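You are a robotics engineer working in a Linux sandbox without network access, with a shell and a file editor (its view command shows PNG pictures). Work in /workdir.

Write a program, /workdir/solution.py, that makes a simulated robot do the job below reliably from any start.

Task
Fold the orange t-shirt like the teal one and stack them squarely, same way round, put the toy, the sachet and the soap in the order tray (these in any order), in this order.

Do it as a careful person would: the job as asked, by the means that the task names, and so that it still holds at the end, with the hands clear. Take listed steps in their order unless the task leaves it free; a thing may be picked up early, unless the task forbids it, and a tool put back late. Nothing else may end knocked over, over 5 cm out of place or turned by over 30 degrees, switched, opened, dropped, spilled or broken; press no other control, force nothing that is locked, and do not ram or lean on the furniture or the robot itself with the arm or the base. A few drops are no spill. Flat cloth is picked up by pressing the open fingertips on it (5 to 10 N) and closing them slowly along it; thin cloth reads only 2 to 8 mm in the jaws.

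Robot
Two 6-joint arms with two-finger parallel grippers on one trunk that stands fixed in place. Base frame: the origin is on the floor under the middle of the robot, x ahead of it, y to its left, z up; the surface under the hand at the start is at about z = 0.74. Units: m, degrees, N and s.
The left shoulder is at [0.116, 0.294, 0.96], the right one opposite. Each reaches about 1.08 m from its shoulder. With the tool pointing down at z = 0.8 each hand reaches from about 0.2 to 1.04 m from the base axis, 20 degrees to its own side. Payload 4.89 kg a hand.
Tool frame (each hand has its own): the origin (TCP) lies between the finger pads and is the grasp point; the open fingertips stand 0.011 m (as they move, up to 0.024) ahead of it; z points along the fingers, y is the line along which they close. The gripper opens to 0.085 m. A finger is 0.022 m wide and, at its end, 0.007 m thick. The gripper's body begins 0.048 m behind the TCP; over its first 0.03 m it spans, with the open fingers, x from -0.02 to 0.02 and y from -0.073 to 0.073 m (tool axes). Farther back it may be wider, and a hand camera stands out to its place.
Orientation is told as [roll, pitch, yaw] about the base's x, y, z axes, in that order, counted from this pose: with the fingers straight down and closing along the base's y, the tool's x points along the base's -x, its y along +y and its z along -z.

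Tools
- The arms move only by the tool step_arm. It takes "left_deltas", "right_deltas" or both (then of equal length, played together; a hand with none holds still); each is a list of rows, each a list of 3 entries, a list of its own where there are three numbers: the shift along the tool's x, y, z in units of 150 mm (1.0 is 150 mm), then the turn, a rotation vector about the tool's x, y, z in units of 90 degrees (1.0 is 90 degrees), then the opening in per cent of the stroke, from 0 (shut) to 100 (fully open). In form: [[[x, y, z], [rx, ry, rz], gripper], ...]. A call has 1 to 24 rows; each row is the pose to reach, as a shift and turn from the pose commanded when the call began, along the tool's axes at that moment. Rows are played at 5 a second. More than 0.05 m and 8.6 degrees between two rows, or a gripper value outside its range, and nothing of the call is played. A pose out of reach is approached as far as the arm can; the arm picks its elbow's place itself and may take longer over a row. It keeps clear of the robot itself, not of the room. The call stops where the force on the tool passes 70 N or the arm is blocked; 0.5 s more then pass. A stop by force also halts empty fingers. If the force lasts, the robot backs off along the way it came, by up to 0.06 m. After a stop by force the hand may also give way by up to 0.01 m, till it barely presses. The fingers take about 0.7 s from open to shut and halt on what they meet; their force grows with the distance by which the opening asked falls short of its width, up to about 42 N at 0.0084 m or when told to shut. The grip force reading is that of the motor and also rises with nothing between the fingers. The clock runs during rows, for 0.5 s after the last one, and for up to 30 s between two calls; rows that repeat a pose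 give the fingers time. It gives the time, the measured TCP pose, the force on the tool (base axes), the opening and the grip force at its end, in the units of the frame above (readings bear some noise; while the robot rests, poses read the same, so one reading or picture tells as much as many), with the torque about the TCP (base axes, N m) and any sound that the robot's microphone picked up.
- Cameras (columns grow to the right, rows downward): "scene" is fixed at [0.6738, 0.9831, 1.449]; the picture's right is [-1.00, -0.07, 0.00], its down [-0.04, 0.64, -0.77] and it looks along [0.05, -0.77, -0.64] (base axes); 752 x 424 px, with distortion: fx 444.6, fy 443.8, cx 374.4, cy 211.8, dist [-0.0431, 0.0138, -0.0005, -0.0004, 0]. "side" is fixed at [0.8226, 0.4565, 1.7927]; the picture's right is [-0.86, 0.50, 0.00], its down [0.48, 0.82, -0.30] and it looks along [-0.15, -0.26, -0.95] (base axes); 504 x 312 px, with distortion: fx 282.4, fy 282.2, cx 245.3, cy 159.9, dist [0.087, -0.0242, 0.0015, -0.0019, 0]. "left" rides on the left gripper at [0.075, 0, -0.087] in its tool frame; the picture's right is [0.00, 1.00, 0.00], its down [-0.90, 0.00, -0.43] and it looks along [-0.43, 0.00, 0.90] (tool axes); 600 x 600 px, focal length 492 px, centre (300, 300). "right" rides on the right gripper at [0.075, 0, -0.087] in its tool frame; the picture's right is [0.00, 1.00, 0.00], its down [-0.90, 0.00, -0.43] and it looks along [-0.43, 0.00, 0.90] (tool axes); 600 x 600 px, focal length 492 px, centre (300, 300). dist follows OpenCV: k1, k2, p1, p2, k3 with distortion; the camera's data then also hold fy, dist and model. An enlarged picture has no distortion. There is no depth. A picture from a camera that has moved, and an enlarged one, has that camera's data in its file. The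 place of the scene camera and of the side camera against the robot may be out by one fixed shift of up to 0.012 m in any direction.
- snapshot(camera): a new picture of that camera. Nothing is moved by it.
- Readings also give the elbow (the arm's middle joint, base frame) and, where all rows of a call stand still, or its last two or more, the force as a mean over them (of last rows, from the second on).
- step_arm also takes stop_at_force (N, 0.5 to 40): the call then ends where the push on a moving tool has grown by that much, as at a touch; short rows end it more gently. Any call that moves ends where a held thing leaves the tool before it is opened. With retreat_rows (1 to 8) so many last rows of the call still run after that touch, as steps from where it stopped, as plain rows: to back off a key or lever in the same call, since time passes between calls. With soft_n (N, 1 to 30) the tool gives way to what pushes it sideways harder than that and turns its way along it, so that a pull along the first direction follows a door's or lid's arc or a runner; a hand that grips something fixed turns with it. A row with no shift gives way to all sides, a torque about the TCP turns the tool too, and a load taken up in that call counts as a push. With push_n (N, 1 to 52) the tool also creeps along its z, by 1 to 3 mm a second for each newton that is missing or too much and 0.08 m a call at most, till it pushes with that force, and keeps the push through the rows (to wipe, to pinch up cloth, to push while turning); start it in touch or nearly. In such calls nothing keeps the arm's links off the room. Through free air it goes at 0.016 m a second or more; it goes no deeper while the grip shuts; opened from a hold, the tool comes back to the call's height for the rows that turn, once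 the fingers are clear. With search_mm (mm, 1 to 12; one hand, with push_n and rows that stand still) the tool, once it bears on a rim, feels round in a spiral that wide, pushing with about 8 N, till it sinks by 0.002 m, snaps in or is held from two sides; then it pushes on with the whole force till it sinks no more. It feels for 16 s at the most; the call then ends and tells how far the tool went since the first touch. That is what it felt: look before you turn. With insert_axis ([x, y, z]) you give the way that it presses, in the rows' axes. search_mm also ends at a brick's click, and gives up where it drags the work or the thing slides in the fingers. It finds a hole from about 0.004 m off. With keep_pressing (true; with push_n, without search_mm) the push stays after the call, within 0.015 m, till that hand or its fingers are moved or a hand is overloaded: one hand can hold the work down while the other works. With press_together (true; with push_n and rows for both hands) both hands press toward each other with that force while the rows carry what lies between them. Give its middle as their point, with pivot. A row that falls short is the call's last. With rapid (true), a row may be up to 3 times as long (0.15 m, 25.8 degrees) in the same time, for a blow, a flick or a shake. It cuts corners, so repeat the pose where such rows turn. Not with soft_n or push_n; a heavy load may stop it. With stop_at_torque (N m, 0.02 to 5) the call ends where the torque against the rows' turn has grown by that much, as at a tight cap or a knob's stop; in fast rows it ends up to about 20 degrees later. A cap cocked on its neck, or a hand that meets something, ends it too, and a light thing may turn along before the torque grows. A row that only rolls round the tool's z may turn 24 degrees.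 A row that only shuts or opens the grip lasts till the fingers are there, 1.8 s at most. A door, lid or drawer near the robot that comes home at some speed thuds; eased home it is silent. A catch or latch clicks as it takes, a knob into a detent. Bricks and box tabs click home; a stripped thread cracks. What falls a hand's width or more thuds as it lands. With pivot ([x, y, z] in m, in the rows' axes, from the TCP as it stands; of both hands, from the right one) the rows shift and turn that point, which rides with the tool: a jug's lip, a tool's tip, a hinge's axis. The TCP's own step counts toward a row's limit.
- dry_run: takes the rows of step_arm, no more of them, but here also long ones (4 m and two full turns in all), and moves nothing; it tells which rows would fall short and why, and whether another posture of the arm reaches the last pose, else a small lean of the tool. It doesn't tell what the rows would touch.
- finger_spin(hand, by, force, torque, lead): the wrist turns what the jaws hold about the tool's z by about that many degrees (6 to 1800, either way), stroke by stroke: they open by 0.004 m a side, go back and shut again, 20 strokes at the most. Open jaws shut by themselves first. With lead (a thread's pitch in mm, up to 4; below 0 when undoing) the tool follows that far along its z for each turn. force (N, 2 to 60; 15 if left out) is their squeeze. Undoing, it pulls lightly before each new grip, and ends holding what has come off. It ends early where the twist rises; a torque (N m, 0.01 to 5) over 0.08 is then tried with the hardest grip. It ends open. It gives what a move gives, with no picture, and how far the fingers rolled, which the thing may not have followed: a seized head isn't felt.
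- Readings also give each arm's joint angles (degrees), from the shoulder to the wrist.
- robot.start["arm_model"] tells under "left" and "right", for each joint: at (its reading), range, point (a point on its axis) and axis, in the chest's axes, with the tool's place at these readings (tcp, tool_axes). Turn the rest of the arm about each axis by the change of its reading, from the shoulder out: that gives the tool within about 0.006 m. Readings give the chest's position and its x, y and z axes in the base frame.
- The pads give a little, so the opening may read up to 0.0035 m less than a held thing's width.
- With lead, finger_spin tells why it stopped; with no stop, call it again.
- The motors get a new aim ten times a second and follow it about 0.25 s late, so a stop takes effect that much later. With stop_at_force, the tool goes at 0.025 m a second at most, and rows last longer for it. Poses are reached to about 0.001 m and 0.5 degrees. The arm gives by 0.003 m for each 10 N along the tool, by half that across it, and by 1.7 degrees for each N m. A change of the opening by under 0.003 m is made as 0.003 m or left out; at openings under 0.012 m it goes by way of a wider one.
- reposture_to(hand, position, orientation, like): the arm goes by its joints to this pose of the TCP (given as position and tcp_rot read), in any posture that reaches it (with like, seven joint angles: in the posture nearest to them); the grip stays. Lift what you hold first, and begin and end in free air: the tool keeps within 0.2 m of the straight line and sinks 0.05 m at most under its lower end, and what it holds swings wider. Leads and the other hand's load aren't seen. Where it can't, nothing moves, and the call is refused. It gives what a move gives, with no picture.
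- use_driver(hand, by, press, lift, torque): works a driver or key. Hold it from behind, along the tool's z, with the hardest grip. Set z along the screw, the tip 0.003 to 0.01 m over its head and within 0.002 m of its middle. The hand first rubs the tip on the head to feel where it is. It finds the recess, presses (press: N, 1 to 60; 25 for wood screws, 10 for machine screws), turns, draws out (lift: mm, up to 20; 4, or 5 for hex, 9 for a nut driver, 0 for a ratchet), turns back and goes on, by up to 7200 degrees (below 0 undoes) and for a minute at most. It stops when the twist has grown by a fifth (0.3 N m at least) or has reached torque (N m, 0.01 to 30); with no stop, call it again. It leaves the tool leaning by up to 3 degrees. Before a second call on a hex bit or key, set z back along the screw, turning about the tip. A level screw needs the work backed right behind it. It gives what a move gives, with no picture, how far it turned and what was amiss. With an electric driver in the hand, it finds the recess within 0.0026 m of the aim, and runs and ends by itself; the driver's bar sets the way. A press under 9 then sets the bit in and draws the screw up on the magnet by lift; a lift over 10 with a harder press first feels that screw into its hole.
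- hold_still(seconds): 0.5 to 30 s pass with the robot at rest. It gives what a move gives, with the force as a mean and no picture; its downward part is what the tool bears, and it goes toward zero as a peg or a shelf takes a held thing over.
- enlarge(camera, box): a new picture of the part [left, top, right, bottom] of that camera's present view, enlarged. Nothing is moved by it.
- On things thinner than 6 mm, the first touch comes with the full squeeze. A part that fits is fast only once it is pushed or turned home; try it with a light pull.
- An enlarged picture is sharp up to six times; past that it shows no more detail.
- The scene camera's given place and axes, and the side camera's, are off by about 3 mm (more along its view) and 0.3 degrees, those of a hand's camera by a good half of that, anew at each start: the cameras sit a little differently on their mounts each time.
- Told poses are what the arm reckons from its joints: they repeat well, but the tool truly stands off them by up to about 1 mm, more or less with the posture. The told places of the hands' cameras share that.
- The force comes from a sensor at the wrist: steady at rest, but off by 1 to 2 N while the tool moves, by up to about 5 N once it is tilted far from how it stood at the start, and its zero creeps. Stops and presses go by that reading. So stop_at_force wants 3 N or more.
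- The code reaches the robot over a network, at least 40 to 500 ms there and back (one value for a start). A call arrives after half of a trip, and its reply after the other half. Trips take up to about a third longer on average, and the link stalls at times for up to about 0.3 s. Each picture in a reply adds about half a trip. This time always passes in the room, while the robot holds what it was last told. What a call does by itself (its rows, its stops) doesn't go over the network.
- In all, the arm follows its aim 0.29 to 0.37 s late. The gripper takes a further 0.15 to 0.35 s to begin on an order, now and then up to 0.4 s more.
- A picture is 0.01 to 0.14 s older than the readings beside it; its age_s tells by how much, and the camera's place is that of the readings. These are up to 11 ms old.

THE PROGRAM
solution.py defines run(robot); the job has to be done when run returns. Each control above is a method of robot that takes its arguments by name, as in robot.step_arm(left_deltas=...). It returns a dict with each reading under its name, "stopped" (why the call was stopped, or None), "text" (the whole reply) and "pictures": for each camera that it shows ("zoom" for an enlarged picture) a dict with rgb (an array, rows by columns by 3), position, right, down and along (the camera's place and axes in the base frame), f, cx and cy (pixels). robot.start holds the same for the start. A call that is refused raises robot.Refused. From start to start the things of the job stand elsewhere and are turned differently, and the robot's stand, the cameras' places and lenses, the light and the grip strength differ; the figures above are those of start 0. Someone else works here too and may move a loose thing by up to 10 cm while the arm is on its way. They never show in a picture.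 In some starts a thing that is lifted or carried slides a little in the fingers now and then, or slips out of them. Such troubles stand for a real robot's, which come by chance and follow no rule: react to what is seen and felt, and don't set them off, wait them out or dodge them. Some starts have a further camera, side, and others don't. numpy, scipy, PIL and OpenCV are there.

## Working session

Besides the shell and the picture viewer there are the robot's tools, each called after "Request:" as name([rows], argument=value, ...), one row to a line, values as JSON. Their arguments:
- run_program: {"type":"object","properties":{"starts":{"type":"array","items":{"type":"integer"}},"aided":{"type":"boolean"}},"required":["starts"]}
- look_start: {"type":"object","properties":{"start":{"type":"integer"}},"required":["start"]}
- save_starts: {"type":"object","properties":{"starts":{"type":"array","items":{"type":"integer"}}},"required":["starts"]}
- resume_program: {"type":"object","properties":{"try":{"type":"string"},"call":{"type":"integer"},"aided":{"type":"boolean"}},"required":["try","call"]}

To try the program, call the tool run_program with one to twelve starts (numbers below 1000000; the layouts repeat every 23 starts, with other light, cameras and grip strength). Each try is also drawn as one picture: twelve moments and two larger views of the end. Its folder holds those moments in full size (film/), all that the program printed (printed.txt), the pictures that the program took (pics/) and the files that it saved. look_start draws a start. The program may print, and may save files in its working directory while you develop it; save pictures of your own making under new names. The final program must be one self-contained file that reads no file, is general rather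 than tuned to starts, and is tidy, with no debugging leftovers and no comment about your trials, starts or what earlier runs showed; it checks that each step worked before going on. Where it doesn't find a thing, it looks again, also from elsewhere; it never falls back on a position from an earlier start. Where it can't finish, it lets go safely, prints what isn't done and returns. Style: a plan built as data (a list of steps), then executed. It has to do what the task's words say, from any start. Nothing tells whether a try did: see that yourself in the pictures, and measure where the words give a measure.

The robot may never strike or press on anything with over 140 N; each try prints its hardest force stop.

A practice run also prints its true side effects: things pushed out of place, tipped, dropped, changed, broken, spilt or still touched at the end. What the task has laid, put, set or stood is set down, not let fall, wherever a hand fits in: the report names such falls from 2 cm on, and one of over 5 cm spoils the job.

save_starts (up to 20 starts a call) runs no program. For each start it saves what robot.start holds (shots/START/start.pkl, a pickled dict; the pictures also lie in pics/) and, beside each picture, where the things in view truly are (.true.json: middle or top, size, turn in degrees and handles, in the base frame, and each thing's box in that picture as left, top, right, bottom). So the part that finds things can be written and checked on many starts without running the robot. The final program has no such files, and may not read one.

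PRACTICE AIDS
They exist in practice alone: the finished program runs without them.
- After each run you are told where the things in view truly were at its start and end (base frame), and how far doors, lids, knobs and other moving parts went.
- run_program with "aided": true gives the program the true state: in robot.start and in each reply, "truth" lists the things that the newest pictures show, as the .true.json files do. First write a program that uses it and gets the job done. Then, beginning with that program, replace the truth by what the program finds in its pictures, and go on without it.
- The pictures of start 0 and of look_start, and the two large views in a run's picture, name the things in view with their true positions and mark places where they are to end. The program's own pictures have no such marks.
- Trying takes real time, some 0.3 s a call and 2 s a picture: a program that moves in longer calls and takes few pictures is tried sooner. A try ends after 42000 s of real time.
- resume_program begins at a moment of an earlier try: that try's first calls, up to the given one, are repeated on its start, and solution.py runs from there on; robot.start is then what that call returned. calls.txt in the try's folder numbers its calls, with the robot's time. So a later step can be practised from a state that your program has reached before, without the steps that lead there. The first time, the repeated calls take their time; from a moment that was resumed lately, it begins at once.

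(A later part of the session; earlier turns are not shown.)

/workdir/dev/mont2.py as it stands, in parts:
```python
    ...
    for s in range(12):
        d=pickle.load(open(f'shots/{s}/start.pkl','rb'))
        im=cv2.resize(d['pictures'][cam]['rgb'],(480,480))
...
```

View /workdir/dev/m_right.png

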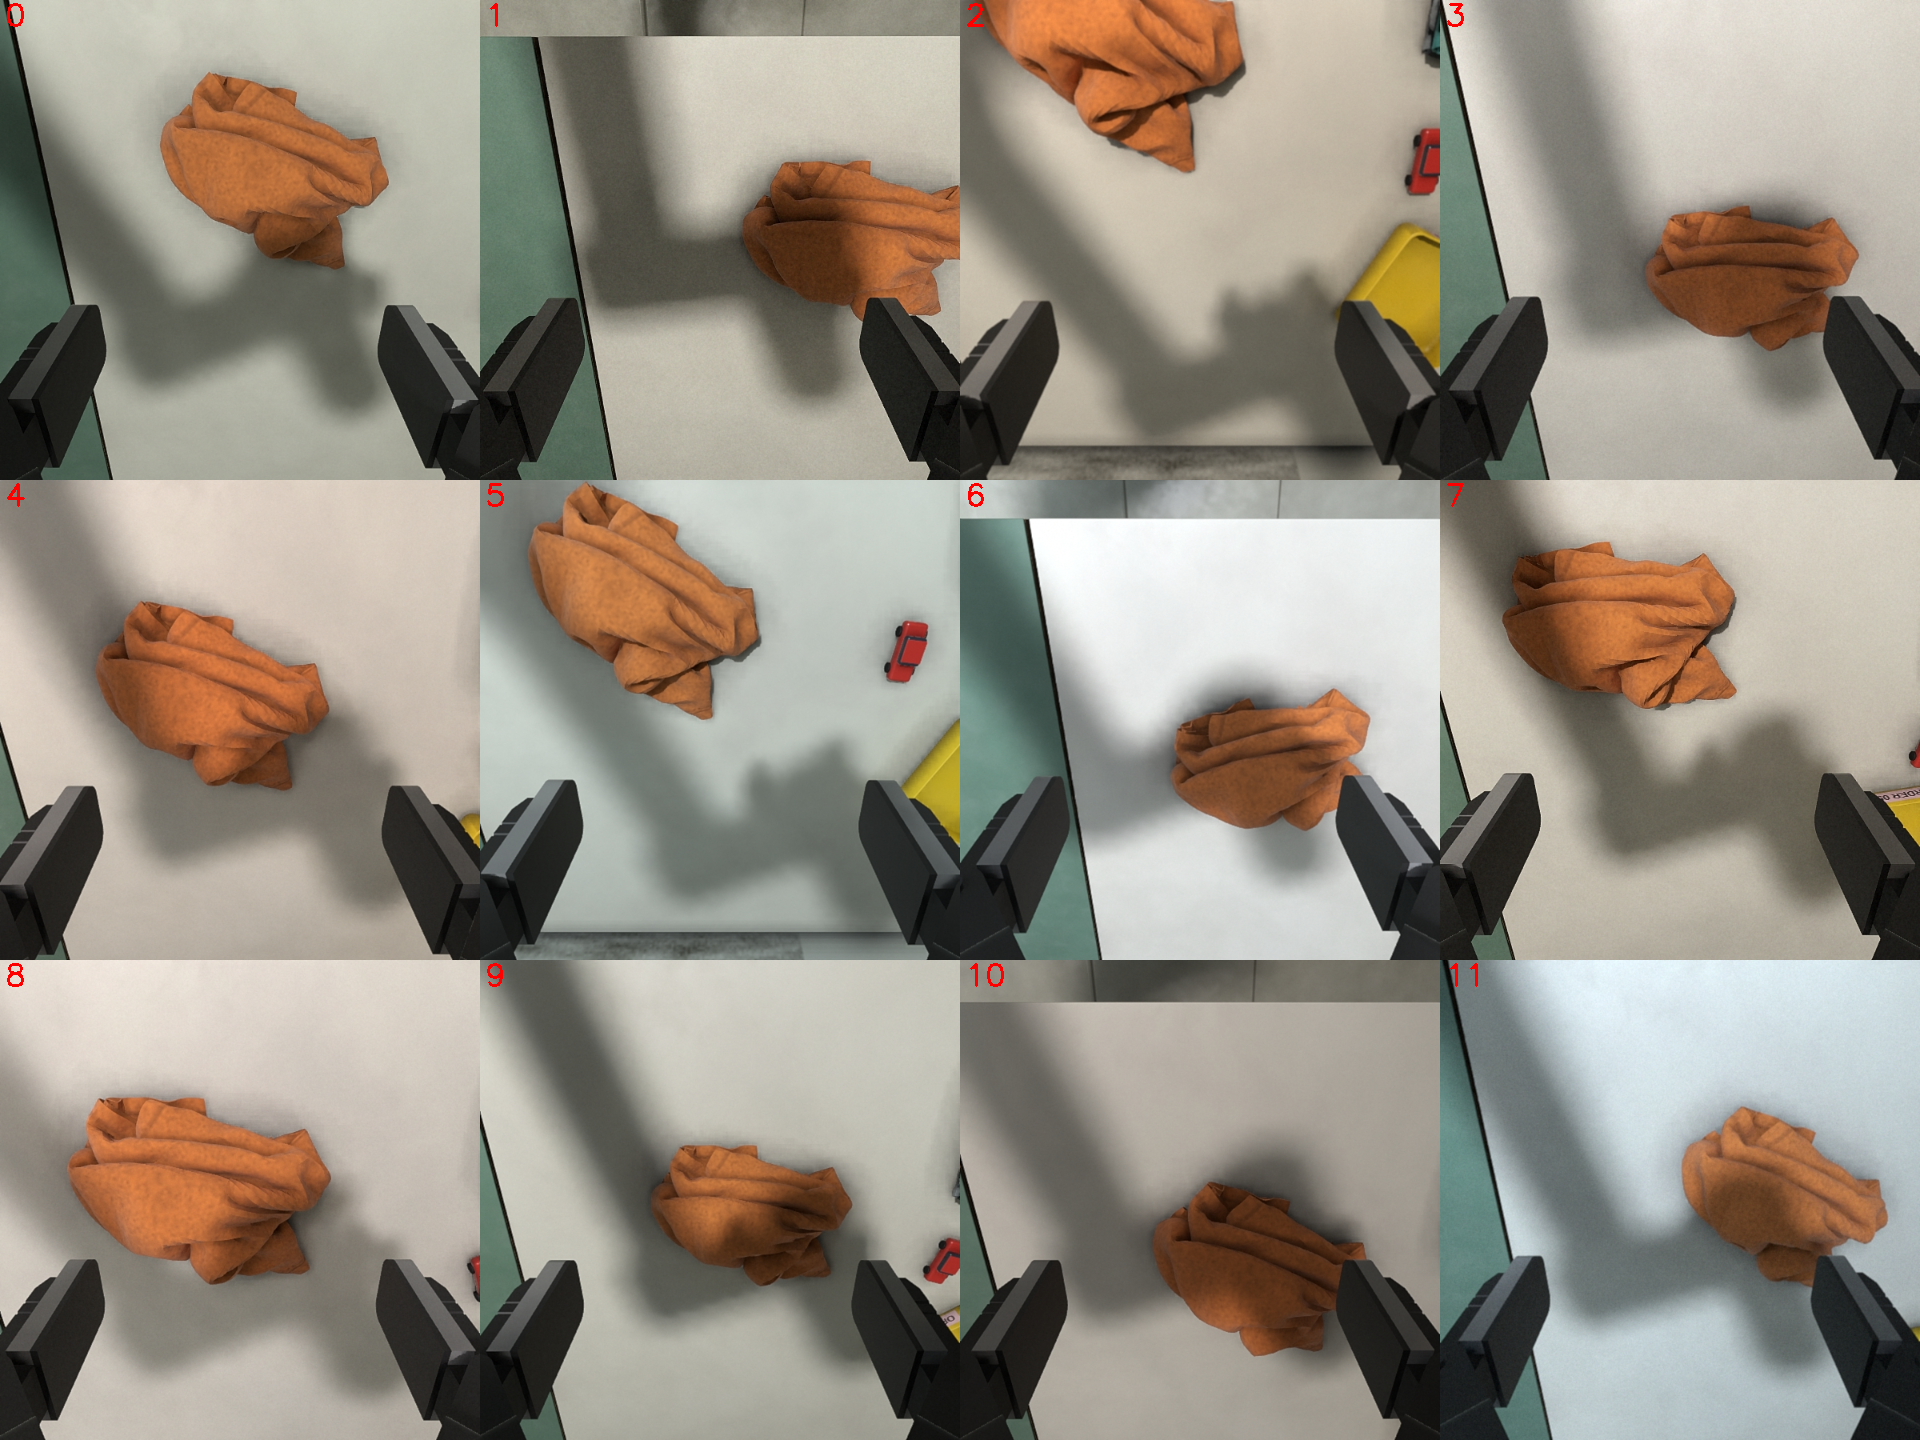

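View /workdir/dev/m_left.png

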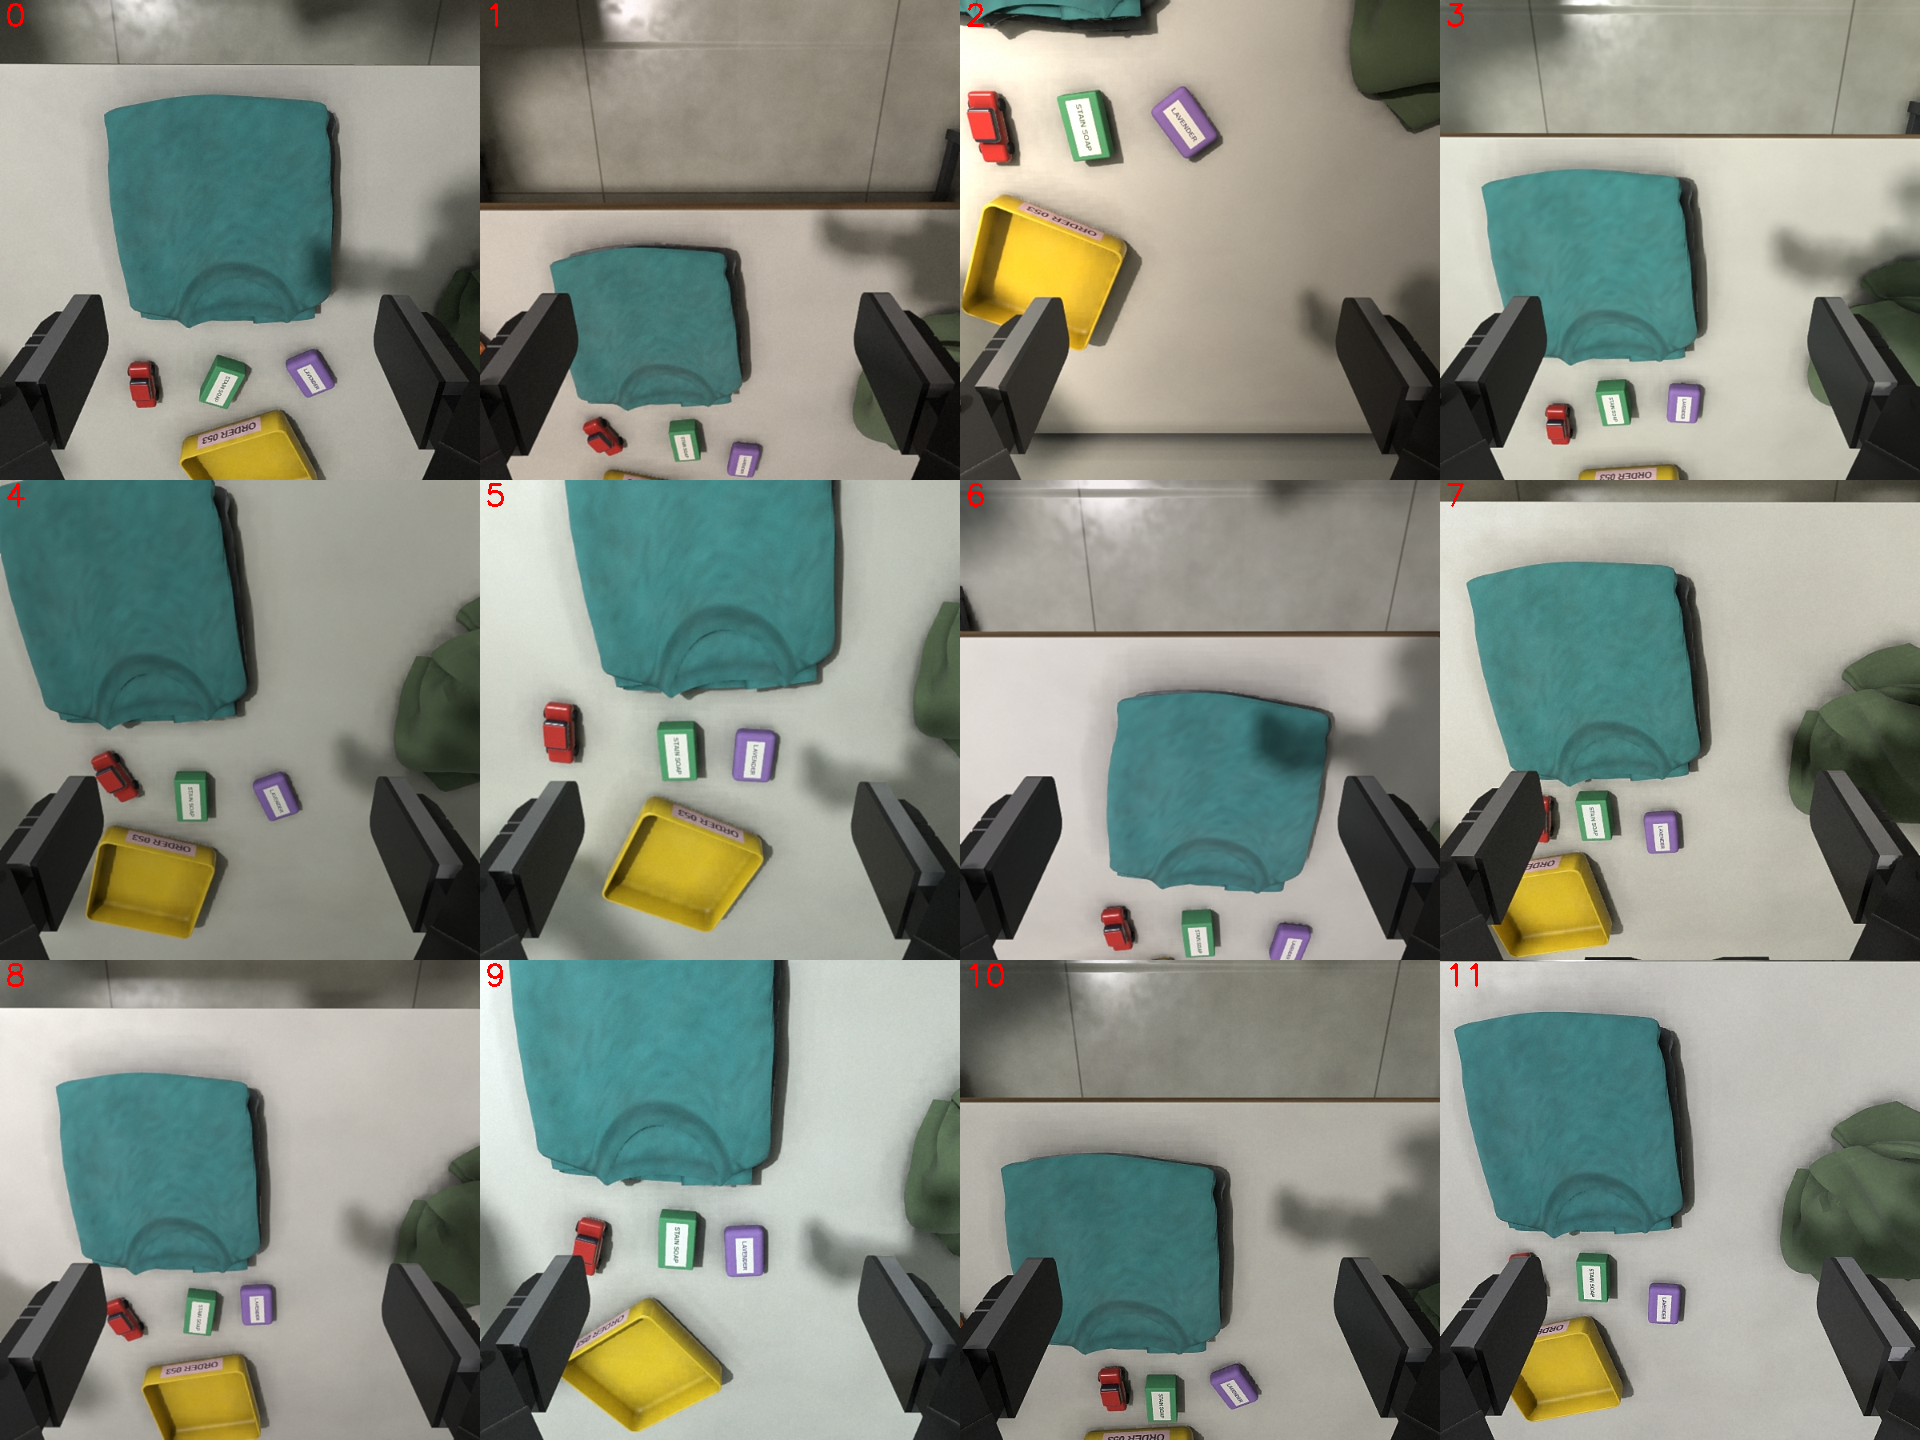

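```bash
cd /workdir; cat > dev/lib0.py <<'E'
import math, time, pickle
import numpy as np, cv2
from scipy.spatial.transform import Rotation as Rot, Slerp

DOWN = np.diag([-1.0, 1.0, -1.0])
HANDS = ("left", "right")

def rpy(roll=0.0, pitch=0.0, yaw=0.0):
    return Rot.from_euler("xyz", [roll, pitch, yaw], degrees=True).as_matrix() @ DOWN

def angle_between(a, b):
    return math.degrees(Rot.from_matrix(a.T @ b).magnitude())

class Bot:
    def __init__(self, robot):
        self.robot = robot
        self.pos, self.rot, self.grip = {}, {}, {}
        self.n = 0
        self.take(robot.start)
        for h in HANDS:
            w = robot.start[h + "_width"]
            self.grip[h] = 0.0 if w < 0.012 else min(100.0, w / 0.085 * 100)
    def take(self, r):
        self.last = r
        for h in HANDS:
            if h + "_position" in r:
                self.pos[h] = np.array(r[h + "_position"], float)
                self.rot[h] = rpy(*r[h + "_tcp_rot"])
        return r
    def brief(self, tag=""):
        r = self.last
        print(tag, "t", r.get("t"), "stop", r.get("stopped"), *[f"| {h[0]} {r[h+'_position']} {r[h+'_tcp_rot']} F{r[h+'_contact_force']} w{r[h+'_width']} g{r[h+'_grasp_force']}" for h in HANDS if h+'_position' in r])
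    def rows(self, h, poses):
        out = []
        for p, R, g in poses:
            s = self.rot[h].T @ (p - self.pos[h]) / 0.15
            t = Rot.from_matrix(self.rot[h].T @ R).as_rotvec(degrees=True) / 90
            out.append([s.tolist(), t.tolist(), float(g)])
        return out
    def play(self, paths, **opt):
        n = max(len(v) for v in paths.values())
        paths = {h: v + [v[-1]] * (n - len(v)) for h, v in paths.items()}
        calls = -(-n // 24); per = -(-n // calls)
        for i in range(0, n, per):
            args = {h + "_deltas": self.rows(h, v[i:i + per]) for h, v in paths.items()}
            t0 = time.time()
            r = self.take(self.robot.step_arm(**args, **opt))
            self.n += 1
            for h, v in paths.items():
                self.grip[h] = v[i:i + per][-1][2]
            self.brief(f"[{self.n}] {len(list(args.values())[0])}rows {time.time()-t0:.1f}s pics={list(r.get('pictures',{}))}")
            if r["stopped"]:
                break
        return r
    def move(self, left=None, right=None, step=0.04, turn=7.5, hold=0, **opt):
        """each: waypoint (pos, rot, grip) or list of them; None keeps"""
        ways = {h: (w if isinstance(w, list) else [w]) for h, w in (("left", left), ("right", right)) if w is not None}
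        cur = {h: (self.pos[h], self.rot[h], self.grip[h]) for h in ways}
        paths = {h: [] for h in ways}
        for k in range(max(len(w) for w in ways.values())):
            nxt = {}
            for h, w in ways.items():
                t = tuple(w[min(k, len(w) - 1)]) + (None,) * 2
                nxt[h] = (cur[h][0] if t[0] is None else np.array(t[0], float), cur[h][1] if t[1] is None else t[1], cur[h][2] if t[2] is None else t[2])
            n = max(1, *[math.ceil(max(np.linalg.norm(nxt[h][0] - cur[h][0]) / step, angle_between(cur[h][1], nxt[h][1]) / turn) - 1e-6) for h in ways])
            for h in ways:
                rv = Rot.from_matrix(cur[h][1].T @ nxt[h][1]).as_rotvec()
                for i in range(1, n + 1):
                    a = i / n
                    paths[h].append((cur[h][0] + a * (nxt[h][0] - cur[h][0]), cur[h][1] @ Rot.from_rotvec(a * rv).as_matrix(), cur[h][2] + a * (nxt[h][2] - cur[h][2])))
            cur = nxt
        for h in ways:
            paths[h] += [paths[h][-1]] * hold
        return self.play(paths, **opt)
    def fingers(self, left=None, right=None, n=1, **opt):
        paths = {}
        for h, g in (("left", left), ("right", right)):
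            if g is not None:
                paths[h] = [(self.pos[h], self.rot[h], self.grip[h] + (g - self.grip[h]) * (i + 1) / n) for i in range(n)]
        return self.play(paths, **opt)
    def snap(self, cam):
        t0 = time.time()
        r = self.robot.snapshot(camera=cam)
        self.n += 1
        self.snapr = r
        print(f"[{self.n}] snap {cam} {time.time()-t0:.1f}s", self.shirt(r))
        return r["pictures"][cam]
    def shirt(self, r=None):
        tr = (r or self.last).get("truth")
        if tr is None: return None
        for t in (tr["things"] if isinstance(tr, dict) else tr):
            if t["name"] == "orange t-shirt":
                return t
E
cat > solution.py <<'E'
import os
def run(robot):
    print(os.getcwd(), os.listdir('.'), os.path.exists('/workdir/dev/lib0.py'))
    g = {}
    exec(open('/workdir/dev/lib0.py').read(), g)
    B = g['Bot'](robot); rpy = g['rpy']; np = g['np']
    print(robot.start.get('truth'))
    r = B.move(right=([0.56, 0.03, 0.98], rpy(0, 10, 0)))
    print(r['text'])
    B.snap('right')
    r = robot.enlarge(camera='right', box=[150, 150, 450, 450])
    print(r['text'], {k: (v if k != 'rgb' else v.shape) for k, v in r['pictures']['zoom'].items()})
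    B.move(right=([0.70, 0.095, 0.80], rpy(0, 0, 0), 50))
    B.snap('right')
    B.move(right=([0.70, 0.095, 0.74],), stop_at_force=5)
    B.snap('right')
    B.fingers(right=0, n=8, push_n=7)
    B.fingers(right=0, n=3)
    B.snap('right')
    B.move(right=([0.70, 0.0, 1.05],))
    B.snap('scene')
    B.move(right=([0.70, 0.0, 1.40],), hold=5)
    B.snap('scene')
    B.snap('side')
    B.move(left=([0.6, 0.45, 1.05], rpy(-80, 0, 0) @ g['Rot'].from_euler('z', 0, degrees=True).as_matrix()))
    B.snap('left')
E
```

```text
(no output)
```

Request:
run_program(starts=[0], aided=true)

```text
start 0: the program ran to its end; ended at 25 s after 17 calls; force stops 0; side effects: child tee is still touched; picture: runs/002_start0/film.png
truly, at the start (base frame, m): orange t-shirt middle [0.605, 0.025, 0.765], its own corners (two of the hem, then the upper outer ends) [[0.521, 0.04, 0.742], [0.597, -0.007, 0.754], [0.602, 0.127, 0.741], [0.576, -0.044, 0.741]], the middle of its top edge [0.686, 0.099, 0.743], 19% lying open; toy middle [0.784, 0.342, 0.753], turned 2.0 degrees; order tray top [0.928, 0.478, 0.744], turned -66.0 degrees; sachet middle [0.765, 0.548, 0.749], turned 30.0 degrees; soap middle [0.777, 0.44, 0.751], turned -22.0 degrees; folded teal t-shirt middle [0.56, 0.447, 0.771], turned -87.0 degrees; folded grey t-shirt middle [0.565, 0.454, 0.75], turned -90.0 degrees
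truly, at the end (base frame, m): orange t-shirt middle [0.684, -0.004, 0.965], its own corners (two of the hem, then the upper outer ends) [[0.637, -0.026, 0.742], [0.631, 0.017, 0.761], [0.63, 0.022, 1.029], [0.75, 0.001, 0.876]], the middle of its top edge [0.737, 0.009, 1.16], 9% lying open; toy middle [0.784, 0.342, 0.753], turned 2.0 degrees; order tray top [0.928, 0.478, 0.744], turned -66.0 degrees; sachet middle [0.765, 0.548, 0.749], turned 30.0 degrees; soap middle [0.777, 0.44, 0.751], turned -22.0 degrees; folded teal t-shirt middle [0.56, 0.447, 0.771], turned -87.0 degrees; folded grey t-shirt middle [0.565, 0.454, 0.75], turned -90.0 degrees; order tray middle [0.928, 0.478, 0.757], turned -66.0 degrees
0853 g0.1 | r [0.7011, 0.0946, 0.7675] [-0.1, -0.2, -0.2] F[0.7, -0.3, 7.7] w0.0063 g4.2
[9] snap right 2.9s {'name': 'orange t-shirt', 'centre': [0.608, 0.029, 0.764], 'corners': [[0.503, -0.038, 0.753], [0.588, -0.089, 0.744], [0.734, 0.095, 0.745], [0.601, 0.155, 0.755]], 'top_z': 0.818, 'own_corners': [[0.521, 0.041, 0.742], [0.599, -0.005, 0.755], [0.598, 0.13, 0.741], [0.579, -0.044, 0.741]], 'lies_open': 0.19, 'neck': [0.691, 0.108, 0.741]}
[10] 8rows 56.8s pics=[] t 19.6 stop None | l [0.4857, 0.4608, 1.0232] [0.0, 0.0, 0.0] F[0.1, 0.0, 0.0] w0.0853 g0.1 | r [0.6998, -0.0006, 1.0458] [-0.1, -0.1, -0.2] F[0.3, 0.2, -0.5] w0.0032 g41.9
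[11] snap scene 2.6s {'name': 'orange t-shirt', 'centre': [0.645, -0.002, 0.837], 'corners': [[0.504, -0.041, 0.756], [0.677, -0.106, 0.76], [0.73, 0.035, 0.937], [0.599, 0.102, 0.794]], 'top_z': 1.044, 'own_corners': [[0.522, 0.042, 0.742], [0.603, -0.008, 0.749], [0.655, 0.038, 0.861], [0.659, -0.042, 0.741]], 'lies_open': 0.18, 'neck': [0.732, 0.009, 0.991]}
[12] 14rows 41.2s pics=[] t 21.5 stop None | l [0.4856, 0.4609, 1.0233] [0.0, 0.0, 0.0] F[-0.1, -0.1, 0.1] w0.0853 g0.1 | r [0.6989, -0.0016, 1.2128] [0.1, -0.3, -0.1] F[0.3, 0.4, -0.7] w0.0032 g41.8
[13] snap scene 2.5s {'name': 'orange t-shirt', 'centre': [0.686, -0.004, 0.966], 'corners': [[0.612, -0.036, 0.772], [0.704, -0.082, 0.751], [0.758, 0.025, 0.954], [0.674, 0.065, 1.02]], 'top_z': 1.211, 'own_corners': [[0.644, -0.016, 0.742], [0.639, 0.019, 0.762], [0.631, 0.023, 1.029], [0.751, 0.002, 0.876]], 'lies_open': 0.08, 'neck': [0.738, 0.008, 1.16]}
[14] snap side 3.5s {'name': 'orange t-shirt', 'centre': [0.683, -0.004, 0.966], 'corners': [[0.609, -0.046, 0.773], [0.707, -0.081, 0.751], [0.752, 0.035, 0.955], [0.665, 0.065, 1.02]], 'top_z': 1.211, 'own_corners': [[0.64, -0.021, 0.742], [0.626, 0.012, 0.762], [0.627, 0.019, 1.03], [0.746, 0.012, 0.876]], 'lies_open': 0.09, 'neck': [0.737, 0.01, 1.16]}
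[15] 11rows 56.3s pics=[] t 24.6 stop None | l [0.6006, 0.4503, 1.0505] [-79.8, -0.2, 0.2] F[-1.2, 0.6, -3.0] w0.0853 g0.0 | r [0.6987, -0.0015, 1.2129] [0.1, -0.3, -0.2] F[0.8, -0.1, -1.3] w0.0032 g42.2
[16] snap left 2.5s {'name': 'orange t-shirt', 'centre': [0.685, -0.004, 0.965], 'corners': [[0.612, -0.039, 0.771], [0.709, -0.075, 0.75], [0.755, 0.027, 0.954], [0.674, 0.063, 1.019]], 'top_z': 1.211, 'own_corners': [[0.637, -0.026, 0.742], [0.632, 0.018, 0.762], [0.63, 0.022, 1.029], [0.75, 0.001, 0.876]], 'lies_open': 0.09, 'neck': [0.737, 0.009, 1.16]}
```

```bash
cd /workdir; ls runs runs/*; ls runs/002_start0/pics runs/002_start0/film; cat runs/002_start0/calls.txt | cut -c1-200; cut -c1-330 runs/002_start0/printed.txt
```

```text
runs:
002_start0

runs/002_start0:
calls.txt
film
film.png
pics
printed.txt
solution.py
runs/002_start0/film:
00_0s.png
01_0s.png
02_7s.png
03_7s.png
04_16s.png
05_16s.png
06_20s.png
07_20s.png
08_22s.png
09_22s.png
10_25s.png
11_25s.png

runs/002_start0/pics:
000_left.json
000_left.png
000_right.json
000_right.png
000_scene.json
000_scene.png
000_side.json
000_side.png
002_right.json
002_right.png
003_zoom.json
003_zoom.png
005_right.json
005_right.png
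008_right.json
008_right.png
012_right.json
012_right.png
014_scene.json
014_scene.png
016_scene.json
016_scene.png
017_side.json
017_side.png
019_left.json
019_left.png
1 1.9 s step_arm
2 2.0 s snapshot
3 2.1 s enlarge
4 4.1 s step_arm
5 4.2 s snapshot
6 6.7 s step_arm
7 6.7 s snapshot
8 15.9 s step_arm
9 17.2 s step_arm
10 17.2 s snapshot
11 19.6 s step_arm
12 19.7 s snapshot
13 21.5 s step_arm
14 21.5 s snapshot
15 21.6 s snapshot
16 24.6 s step_arm
17 24.6 s snapshot
/workdir/runs/002_start0 ['.link', 'solution.py', 'printed.txt', 'pics'] True
[{'name': 'orange t-shirt', 'centre': [0.605, 0.025, 0.765], 'corners': [[0.502, -0.037, 0.752], [0.597, -0.086, 0.756], [0.728, 0.11, 0.744], [0.606, 0.152, 0.756]], 'top_z': 0.824, 'own_corners': [[0.521, 0.04, 0.742], [0.597, -0.007, 0.754], [0.602, 0.127, 0.741], [0.576, -0.044, 0.741]], 'lies_open': 0.19, 'neck': [0.686, 0.
[1] 3rows 3.3s pics=[] t 1.9 stop None | l [0.4856, 0.4609, 1.0233] [0.0, 0.0, 0.0] F[0.0, 0.2, -0.4] w0.0853 g0.0 | r [0.5597, 0.0297, 0.9796] [-0.1, 10.2, 0.2] F[-0.1, 0.3, 0.2] w0.0853 g0.1
t: 1.9
left_position: [0.4856, 0.4609, 1.0233]
left_tcp_rot: [0.0, 0.0, 0.0]
left_contact_force: [0.0, 0.2, -0.4]
left_wrist_torque: [-0.03, 0.01, 0.01]
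left_width: 0.0853
left_grasp_force: 0.0
left_joint angles: [-23.7, -9.4, 0.0, 116.3, 106.9, 90.0, -23.7]
left_elbow: [-0.001, 0.3861, 1.3792]
right_position: [0.5597, 0.0297, 0.9796]
right_tcp_rot: [-0.1, 10.2, 0.2]
right_contact_force: [-0.1, 0.3, 0.2]
right_wrist_torque: [-0.06, -0.01, 0.01]
right_width: 0.0853
right_grasp_force: 0.1
right_joint angles: [28.7, 30.0, 0.0, 73.9, 95.0, 85.2, 28.2]
right_elbow: [0.2432, -0.3119, 1.3279]
right joints allow a turn about the tool's z of: [140.0, -200.0]
chest position: [0.0, -0.0002, 0.96]
chest axes: [[1.0, 0.0, 0.0], [0.0, 1.0, 0.0], [0.0, 0.0, 1.0]]
[2] snap right 1.2s {'name': 'orange t-shirt', 'centre': [0.605, 0.025, 0.765], 'corners': [[0.502, -0.037, 0.752], [0.597, -0.086, 0.756], [0.728, 0.11, 0.744], [0.606, 0.152, 0.756]], 'top_z': 0.824, 'own_corners': [[0.521, 0.04, 0.742], [0.597, -0.007, 0.754], [0.602, 0.127, 0.741], [0.576, -0.044, 0.741]], 'lies_open': 0.19,
2.00 times; it has an f, cx and cy of its own {'position': array([0.5005, 0.0285, 1.0794]), 'right': array([-0.0033,  1.    , -0.0019]), 'down': array([0.9648, 0.0037, 0.2631]), 'along': array([ 0.2631, -0.0011, -0.9648]), 'f': 983.9, 'cx': 300.0, 'cy': 300.0, 'age_s': 0.039, 'rgb': (600, 600, 3)}
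[3] 6rows 5.2s pics=[] t 4.1 stop None | l [0.4856, 0.4609, 1.0233] [0.0, 0.0, 0.0] F[0.0, 0.3, -0.2] w0.0853 g0.0 | r [0.701, 0.0941, 0.8007] [0.1, 0.2, -0.2] F[0.0, -0.2, 0.0] w0.0433 g0.0
[4] snap right 1.3s {'name': 'orange t-shirt', 'centre': [0.605, 0.025, 0.765], 'corners': [[0.502, -0.037, 0.752], [0.596, -0.086, 0.756], [0.728, 0.11, 0.744], [0.606, 0.152, 0.756]], 'top_z': 0.824, 'own_corners': [[0.521, 0.04, 0.742], [0.597, -0.007, 0.754], [0.602, 0.127, 0.741], [0.576, -0.044, 0.741]], 'lies_open': 0.19,
[5] 2rows 35.4s pics=[] t 6.7 stop stopped in row 2 (right hand): the force on the tool changed by as much as was asked; the commanded pose now lies on the row's line, as far along as the tool got | l [0.4856, 0.4608, 1.0233] [0.0, 0.0, 0.0] F[0.2, 0.6, -0.2] w0.0853 g0.0 | r [0.7004, 0.0952, 0.7662] [-0.1, -0.1, -0.2] F[0.3, 0.
[6] snap right 3.3s {'name': 'orange t-shirt', 'centre': [0.606, 0.025, 0.764], 'corners': [[0.502, -0.037, 0.752], [0.597, -0.086, 0.756], [0.73, 0.108, 0.743], [0.606, 0.153, 0.756]], 'top_z': 0.821, 'own_corners': [[0.521, 0.041, 0.742], [0.598, -0.007, 0.754], [0.602, 0.127, 0.741], [0.576, -0.044, 0.741]], 'lies_open': 0.19
[7] 8rows 228.5s pics=[] t 15.9 stop None | l [0.4855, 0.4608, 1.0234] [0.0, 0.0, 0.0] F[0.5, 0.7, -0.4] w0.0853 g0.1 | r [0.7011, 0.0946, 0.7675] [-0.1, -0.2, -0.2] F[0.9, -0.1, 7.7] w0.0063 g4.5
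[8] 3rows 38.3s pics=[] t 17.2 stop None | l [0.4855, 0.4608, 1.0234] [0.0, 0.0, 0.0] F[0.3, 0.6, 0.0] w0.0853 g0.1 | r [0.7011, 0.0946, 0.7675] [-0.1, -0.2, -0.2] F[0.7, -0.3, 7.7] w0.0063 g4.2
[9] snap right 2.9s {'name': 'orange t-shirt', 'centre': [0.608, 0.029, 0.764], 'corners': [[0.503, -0.038, 0.753], [0.588, -0.089, 0.744], [0.734, 0.095, 0.745], [0.601, 0.155, 0.755]], 'top_z': 0.818, 'own_corners': [[0.521, 0.041, 0.742], [0.599, -0.005, 0.755], [0.598, 0.13, 0.741], [0.579, -0.044, 0.741]], 'lies_open': 0.19
[10] 8rows 56.8s pics=[] t 19.6 stop None | l [0.4857, 0.4608, 1.0232] [0.0, 0.0, 0.0] F[0.1, 0.0, 0.0] w0.0853 g0.1 | r [0.6998, -0.0006, 1.0458] [-0.1, -0.1, -0.2] F[0.3, 0.2, -0.5] w0.0032 g41.9
[11] snap scene 2.6s {'name': 'orange t-shirt', 'centre': [0.645, -0.002, 0.837], 'corners': [[0.504, -0.041, 0.756], [0.677, -0.106, 0.76], [0.73, 0.035, 0.937], [0.599, 0.102, 0.794]], 'top_z': 1.044, 'own_corners': [[0.522, 0.042, 0.742], [0.603, -0.008, 0.749], [0.655, 0.038, 0.861], [0.659, -0.042, 0.741]], 'lies_open': 0.1
[12] 14rows 41.2s pics=[] t 21.5 stop None | l [0.4856, 0.4609, 1.0233] [0.0, 0.0, 0.0] F[-0.1, -0.1, 0.1] w0.0853 g0.1 | r [0.6989, -0.0016, 1.2128] [0.1, -0.3, -0.1] F[0.3, 0.4, -0.7] w0.0032 g41.8
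[13] snap scene 2.5s {'name': 'orange t-shirt', 'centre': [0.686, -0.004, 0.966], 'corners': [[0.612, -0.036, 0.772], [0.704, -0.082, 0.751], [0.758, 0.025, 0.954], [0.674, 0.065, 1.02]], 'top_z': 1.211, 'own_corners': [[0.644, -0.016, 0.742], [0.639, 0.019, 0.762], [0.631, 0.023, 1.029], [0.751, 0.002, 0.876]], 'lies_open': 0.0
[14] snap side 3.5s {'name': 'orange t-shirt', 'centre': [0.683, -0.004, 0.966], 'corners': [[0.609, -0.046, 0.773], [0.707, -0.081, 0.751], [0.752, 0.035, 0.955], [0.665, 0.065, 1.02]], 'top_z': 1.211, 'own_corners': [[0.64, -0.021, 0.742], [0.626, 0.012, 0.762], [0.627, 0.019, 1.03], [0.746, 0.012, 0.876]], 'lies_open': 0.09, 
[15] 11rows 56.3s pics=[] t 24.6 stop None | l [0.6006, 0.4503, 1.0505] [-79.8, -0.2, 0.2] F[-1.2, 0.6, -3.0] w0.0853 g0.0 | r [0.6987, -0.0015, 1.2129] [0.1, -0.3, -0.2] F[0.8, -0.1, -1.3] w0.0032 g42.2
[16] snap left 2.5s {'name': 'orange t-shirt', 'centre': [0.685, -0.004, 0.965], 'corners': [[0.612, -0.039, 0.771], [0.709, -0.075, 0.75], [0.755, 0.027, 0.954], [0.674, 0.063, 1.019]], 'top_z': 1.211, 'own_corners': [[0.637, -0.026, 0.742], [0.632, 0.018, 0.762], [0.63, 0.022, 1.029], [0.75, 0.001, 0.876]], 'lies_open': 0.09, 
```

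View /workdir/runs/002_start0/film.png

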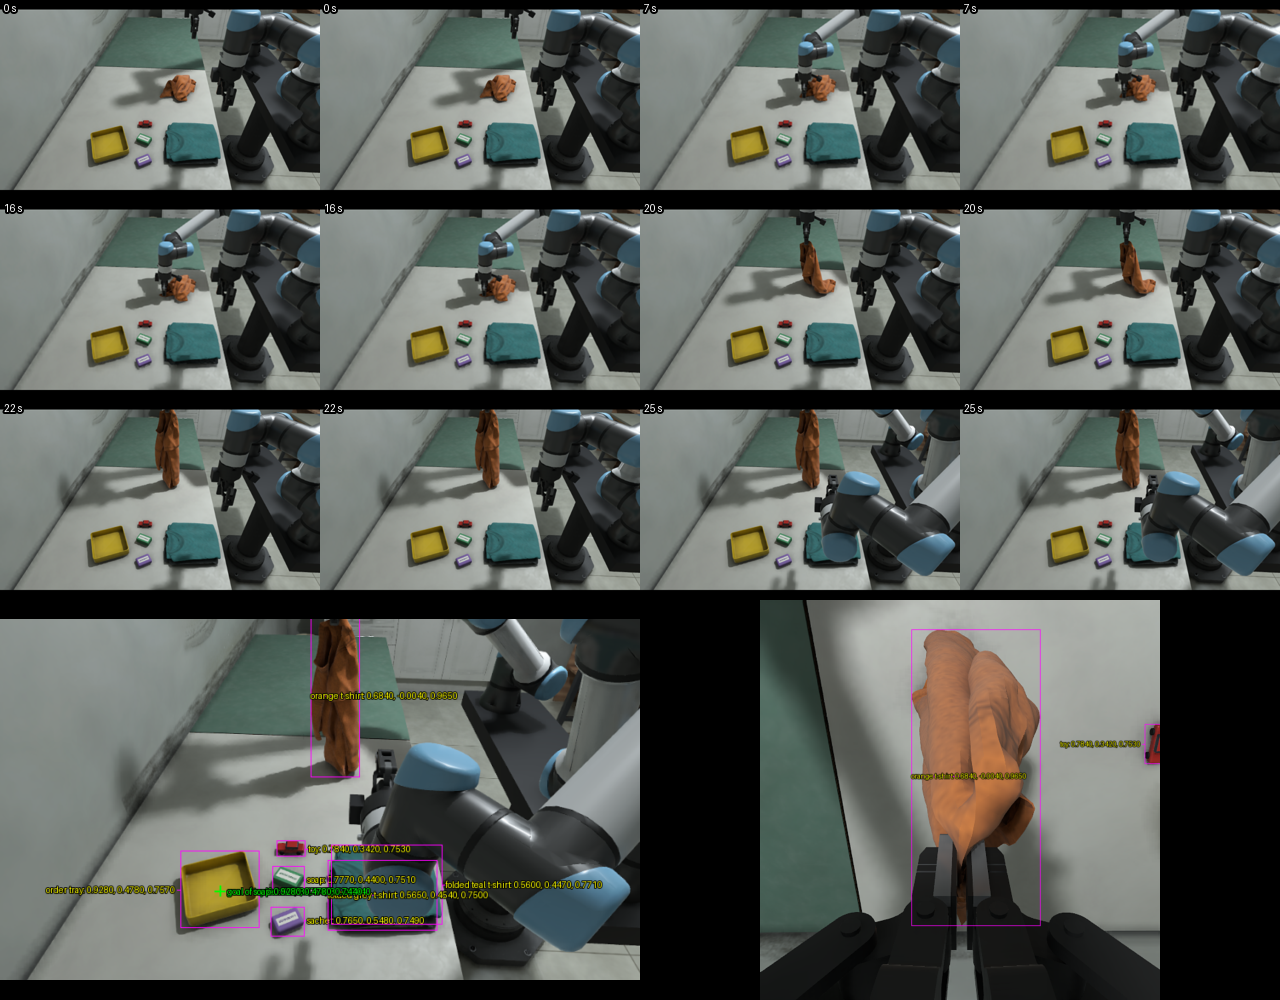

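View /workdir/dev/t.png

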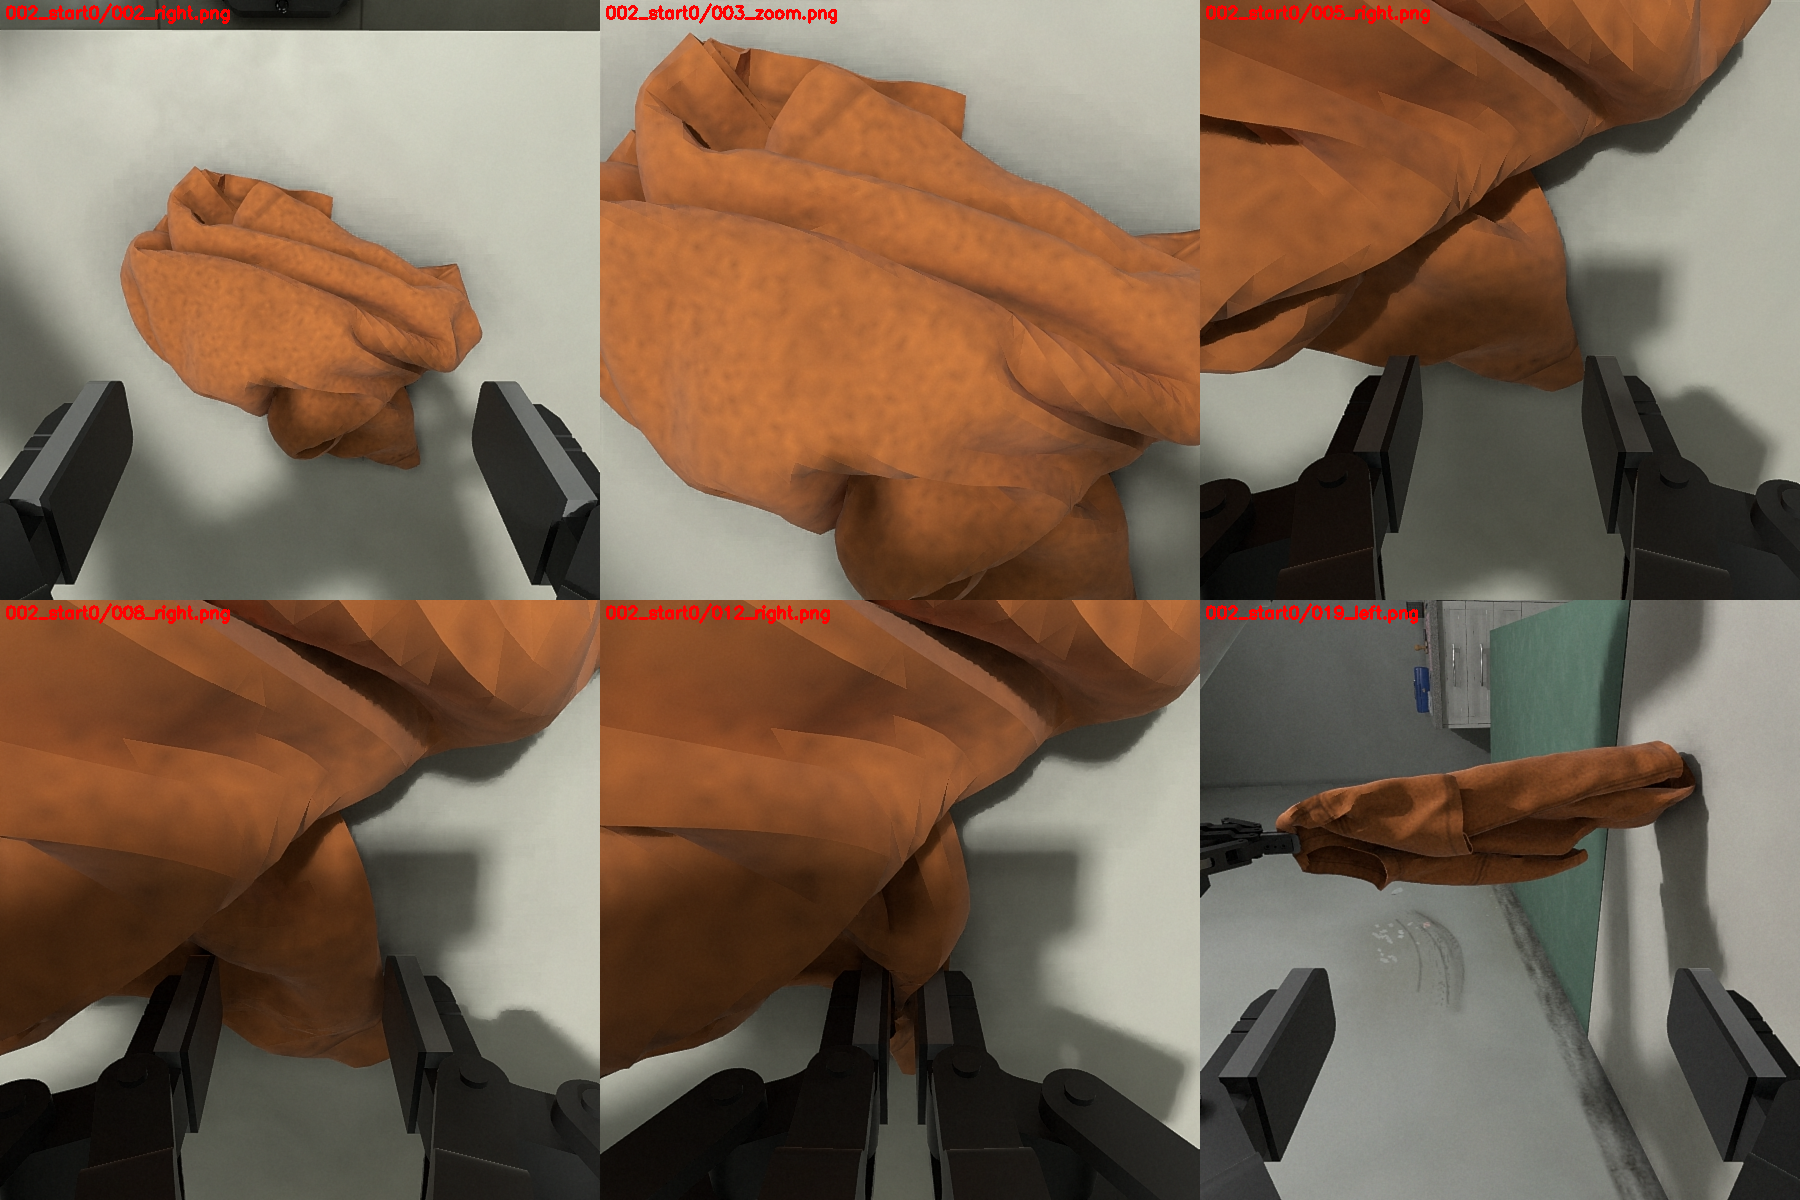

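```bash
cd /workdir; cat > dev/vis0.py <<'E'
import numpy as np, cv2, json, pickle
def project(pic, P):
    d = np.asarray(P, float) - pic["position"]
    z = d @ pic["along"]
    zz = np.maximum(z, 1e-3)
    x, y = d @ pic["right"] / zz, d @ pic["down"] / zz
    if "dist" in pic:
        k1, k2, p1, p2, k3 = pic["dist"]
        r2 = np.minimum(x * x + y * y, 2.0)
        s = 1 + r2 * (k1 + r2 * (k2 + r2 * k3))
        x, y = x * s + 2 * p1 * x * y + p2 * (r2 + 2 * x * x), y * s + p1 * (r2 + 2 * y * y) + 2 * p2 * x * y
    return pic["cx"] + pic["f"] * x, pic["cy"] + pic.get("fy", pic["f"]) * y, z
def ortho(pic, z=0.742, x0=0.1, x1=1.4, y0=-0.9, y1=0.8, res=0.002):
    X, Y = np.meshgrid(np.arange(x1, x0, -res), np.arange(y1, y0, -res), indexing="ij")
    u, v, d = project(pic, np.stack([X, Y, np.full_like(X, z)], -1))
    u[d < 0.02] = -10
    return cv2.remap(pic["rgb"], (u - .5).astype(np.float32), (v - .5).astype(np.float32), cv2.INTER_LINEAR)
def grid(im, x1=1.4, y1=0.8, res=0.002):
    im = im.copy()
    for x in np.arange(0, 1.5, .1):
        r = int(round((x1 - x) / res))
        if 0 <= r < im.shape[0]:
            im[r, ::4] = (0, 0, 255); cv2.putText(im, f"{x:.1f}", (2, r - 2), 0, .45, (255, 0, 255), 1)
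    for y in np.arange(-1, 1, .1):
        c = int(round((y1 - y) / res))
        if 0 <= c < im.shape[1]:
            im[::4, c] = (0, 0, 255); cv2.putText(im, f"{y:.1f}", (c + 2, 12), 0, .4, (255, 0, 255), 1)
    return im
def load(path):
    p = json.load(open(path.replace(".png", ".json")))
    p = {k: (np.array(v) if isinstance(v, list) else v) for k, v in p.items()}
    p["rgb"] = cv2.imread(path)[..., ::-1].copy()
    return p
E
python3 - <<'E'
import sys; sys.path.insert(0,'dev')
from vis0 import *
from tile import tile
ims=[]
for s in [0,1,2,3,4,5,6,7,11]:
    d=pickle.load(open(f'shots/{s}/start.pkl','rb'))
    im=grid(ortho(d['pictures']['scene']))
    cv2.putText(im,str(s),(750,600),0,1.5,(255,0,0),3)
    ims.append(im[...,::-1].copy())
tile(ims,'dev/t.png',3,660)
E
```

```text
(no output)
```

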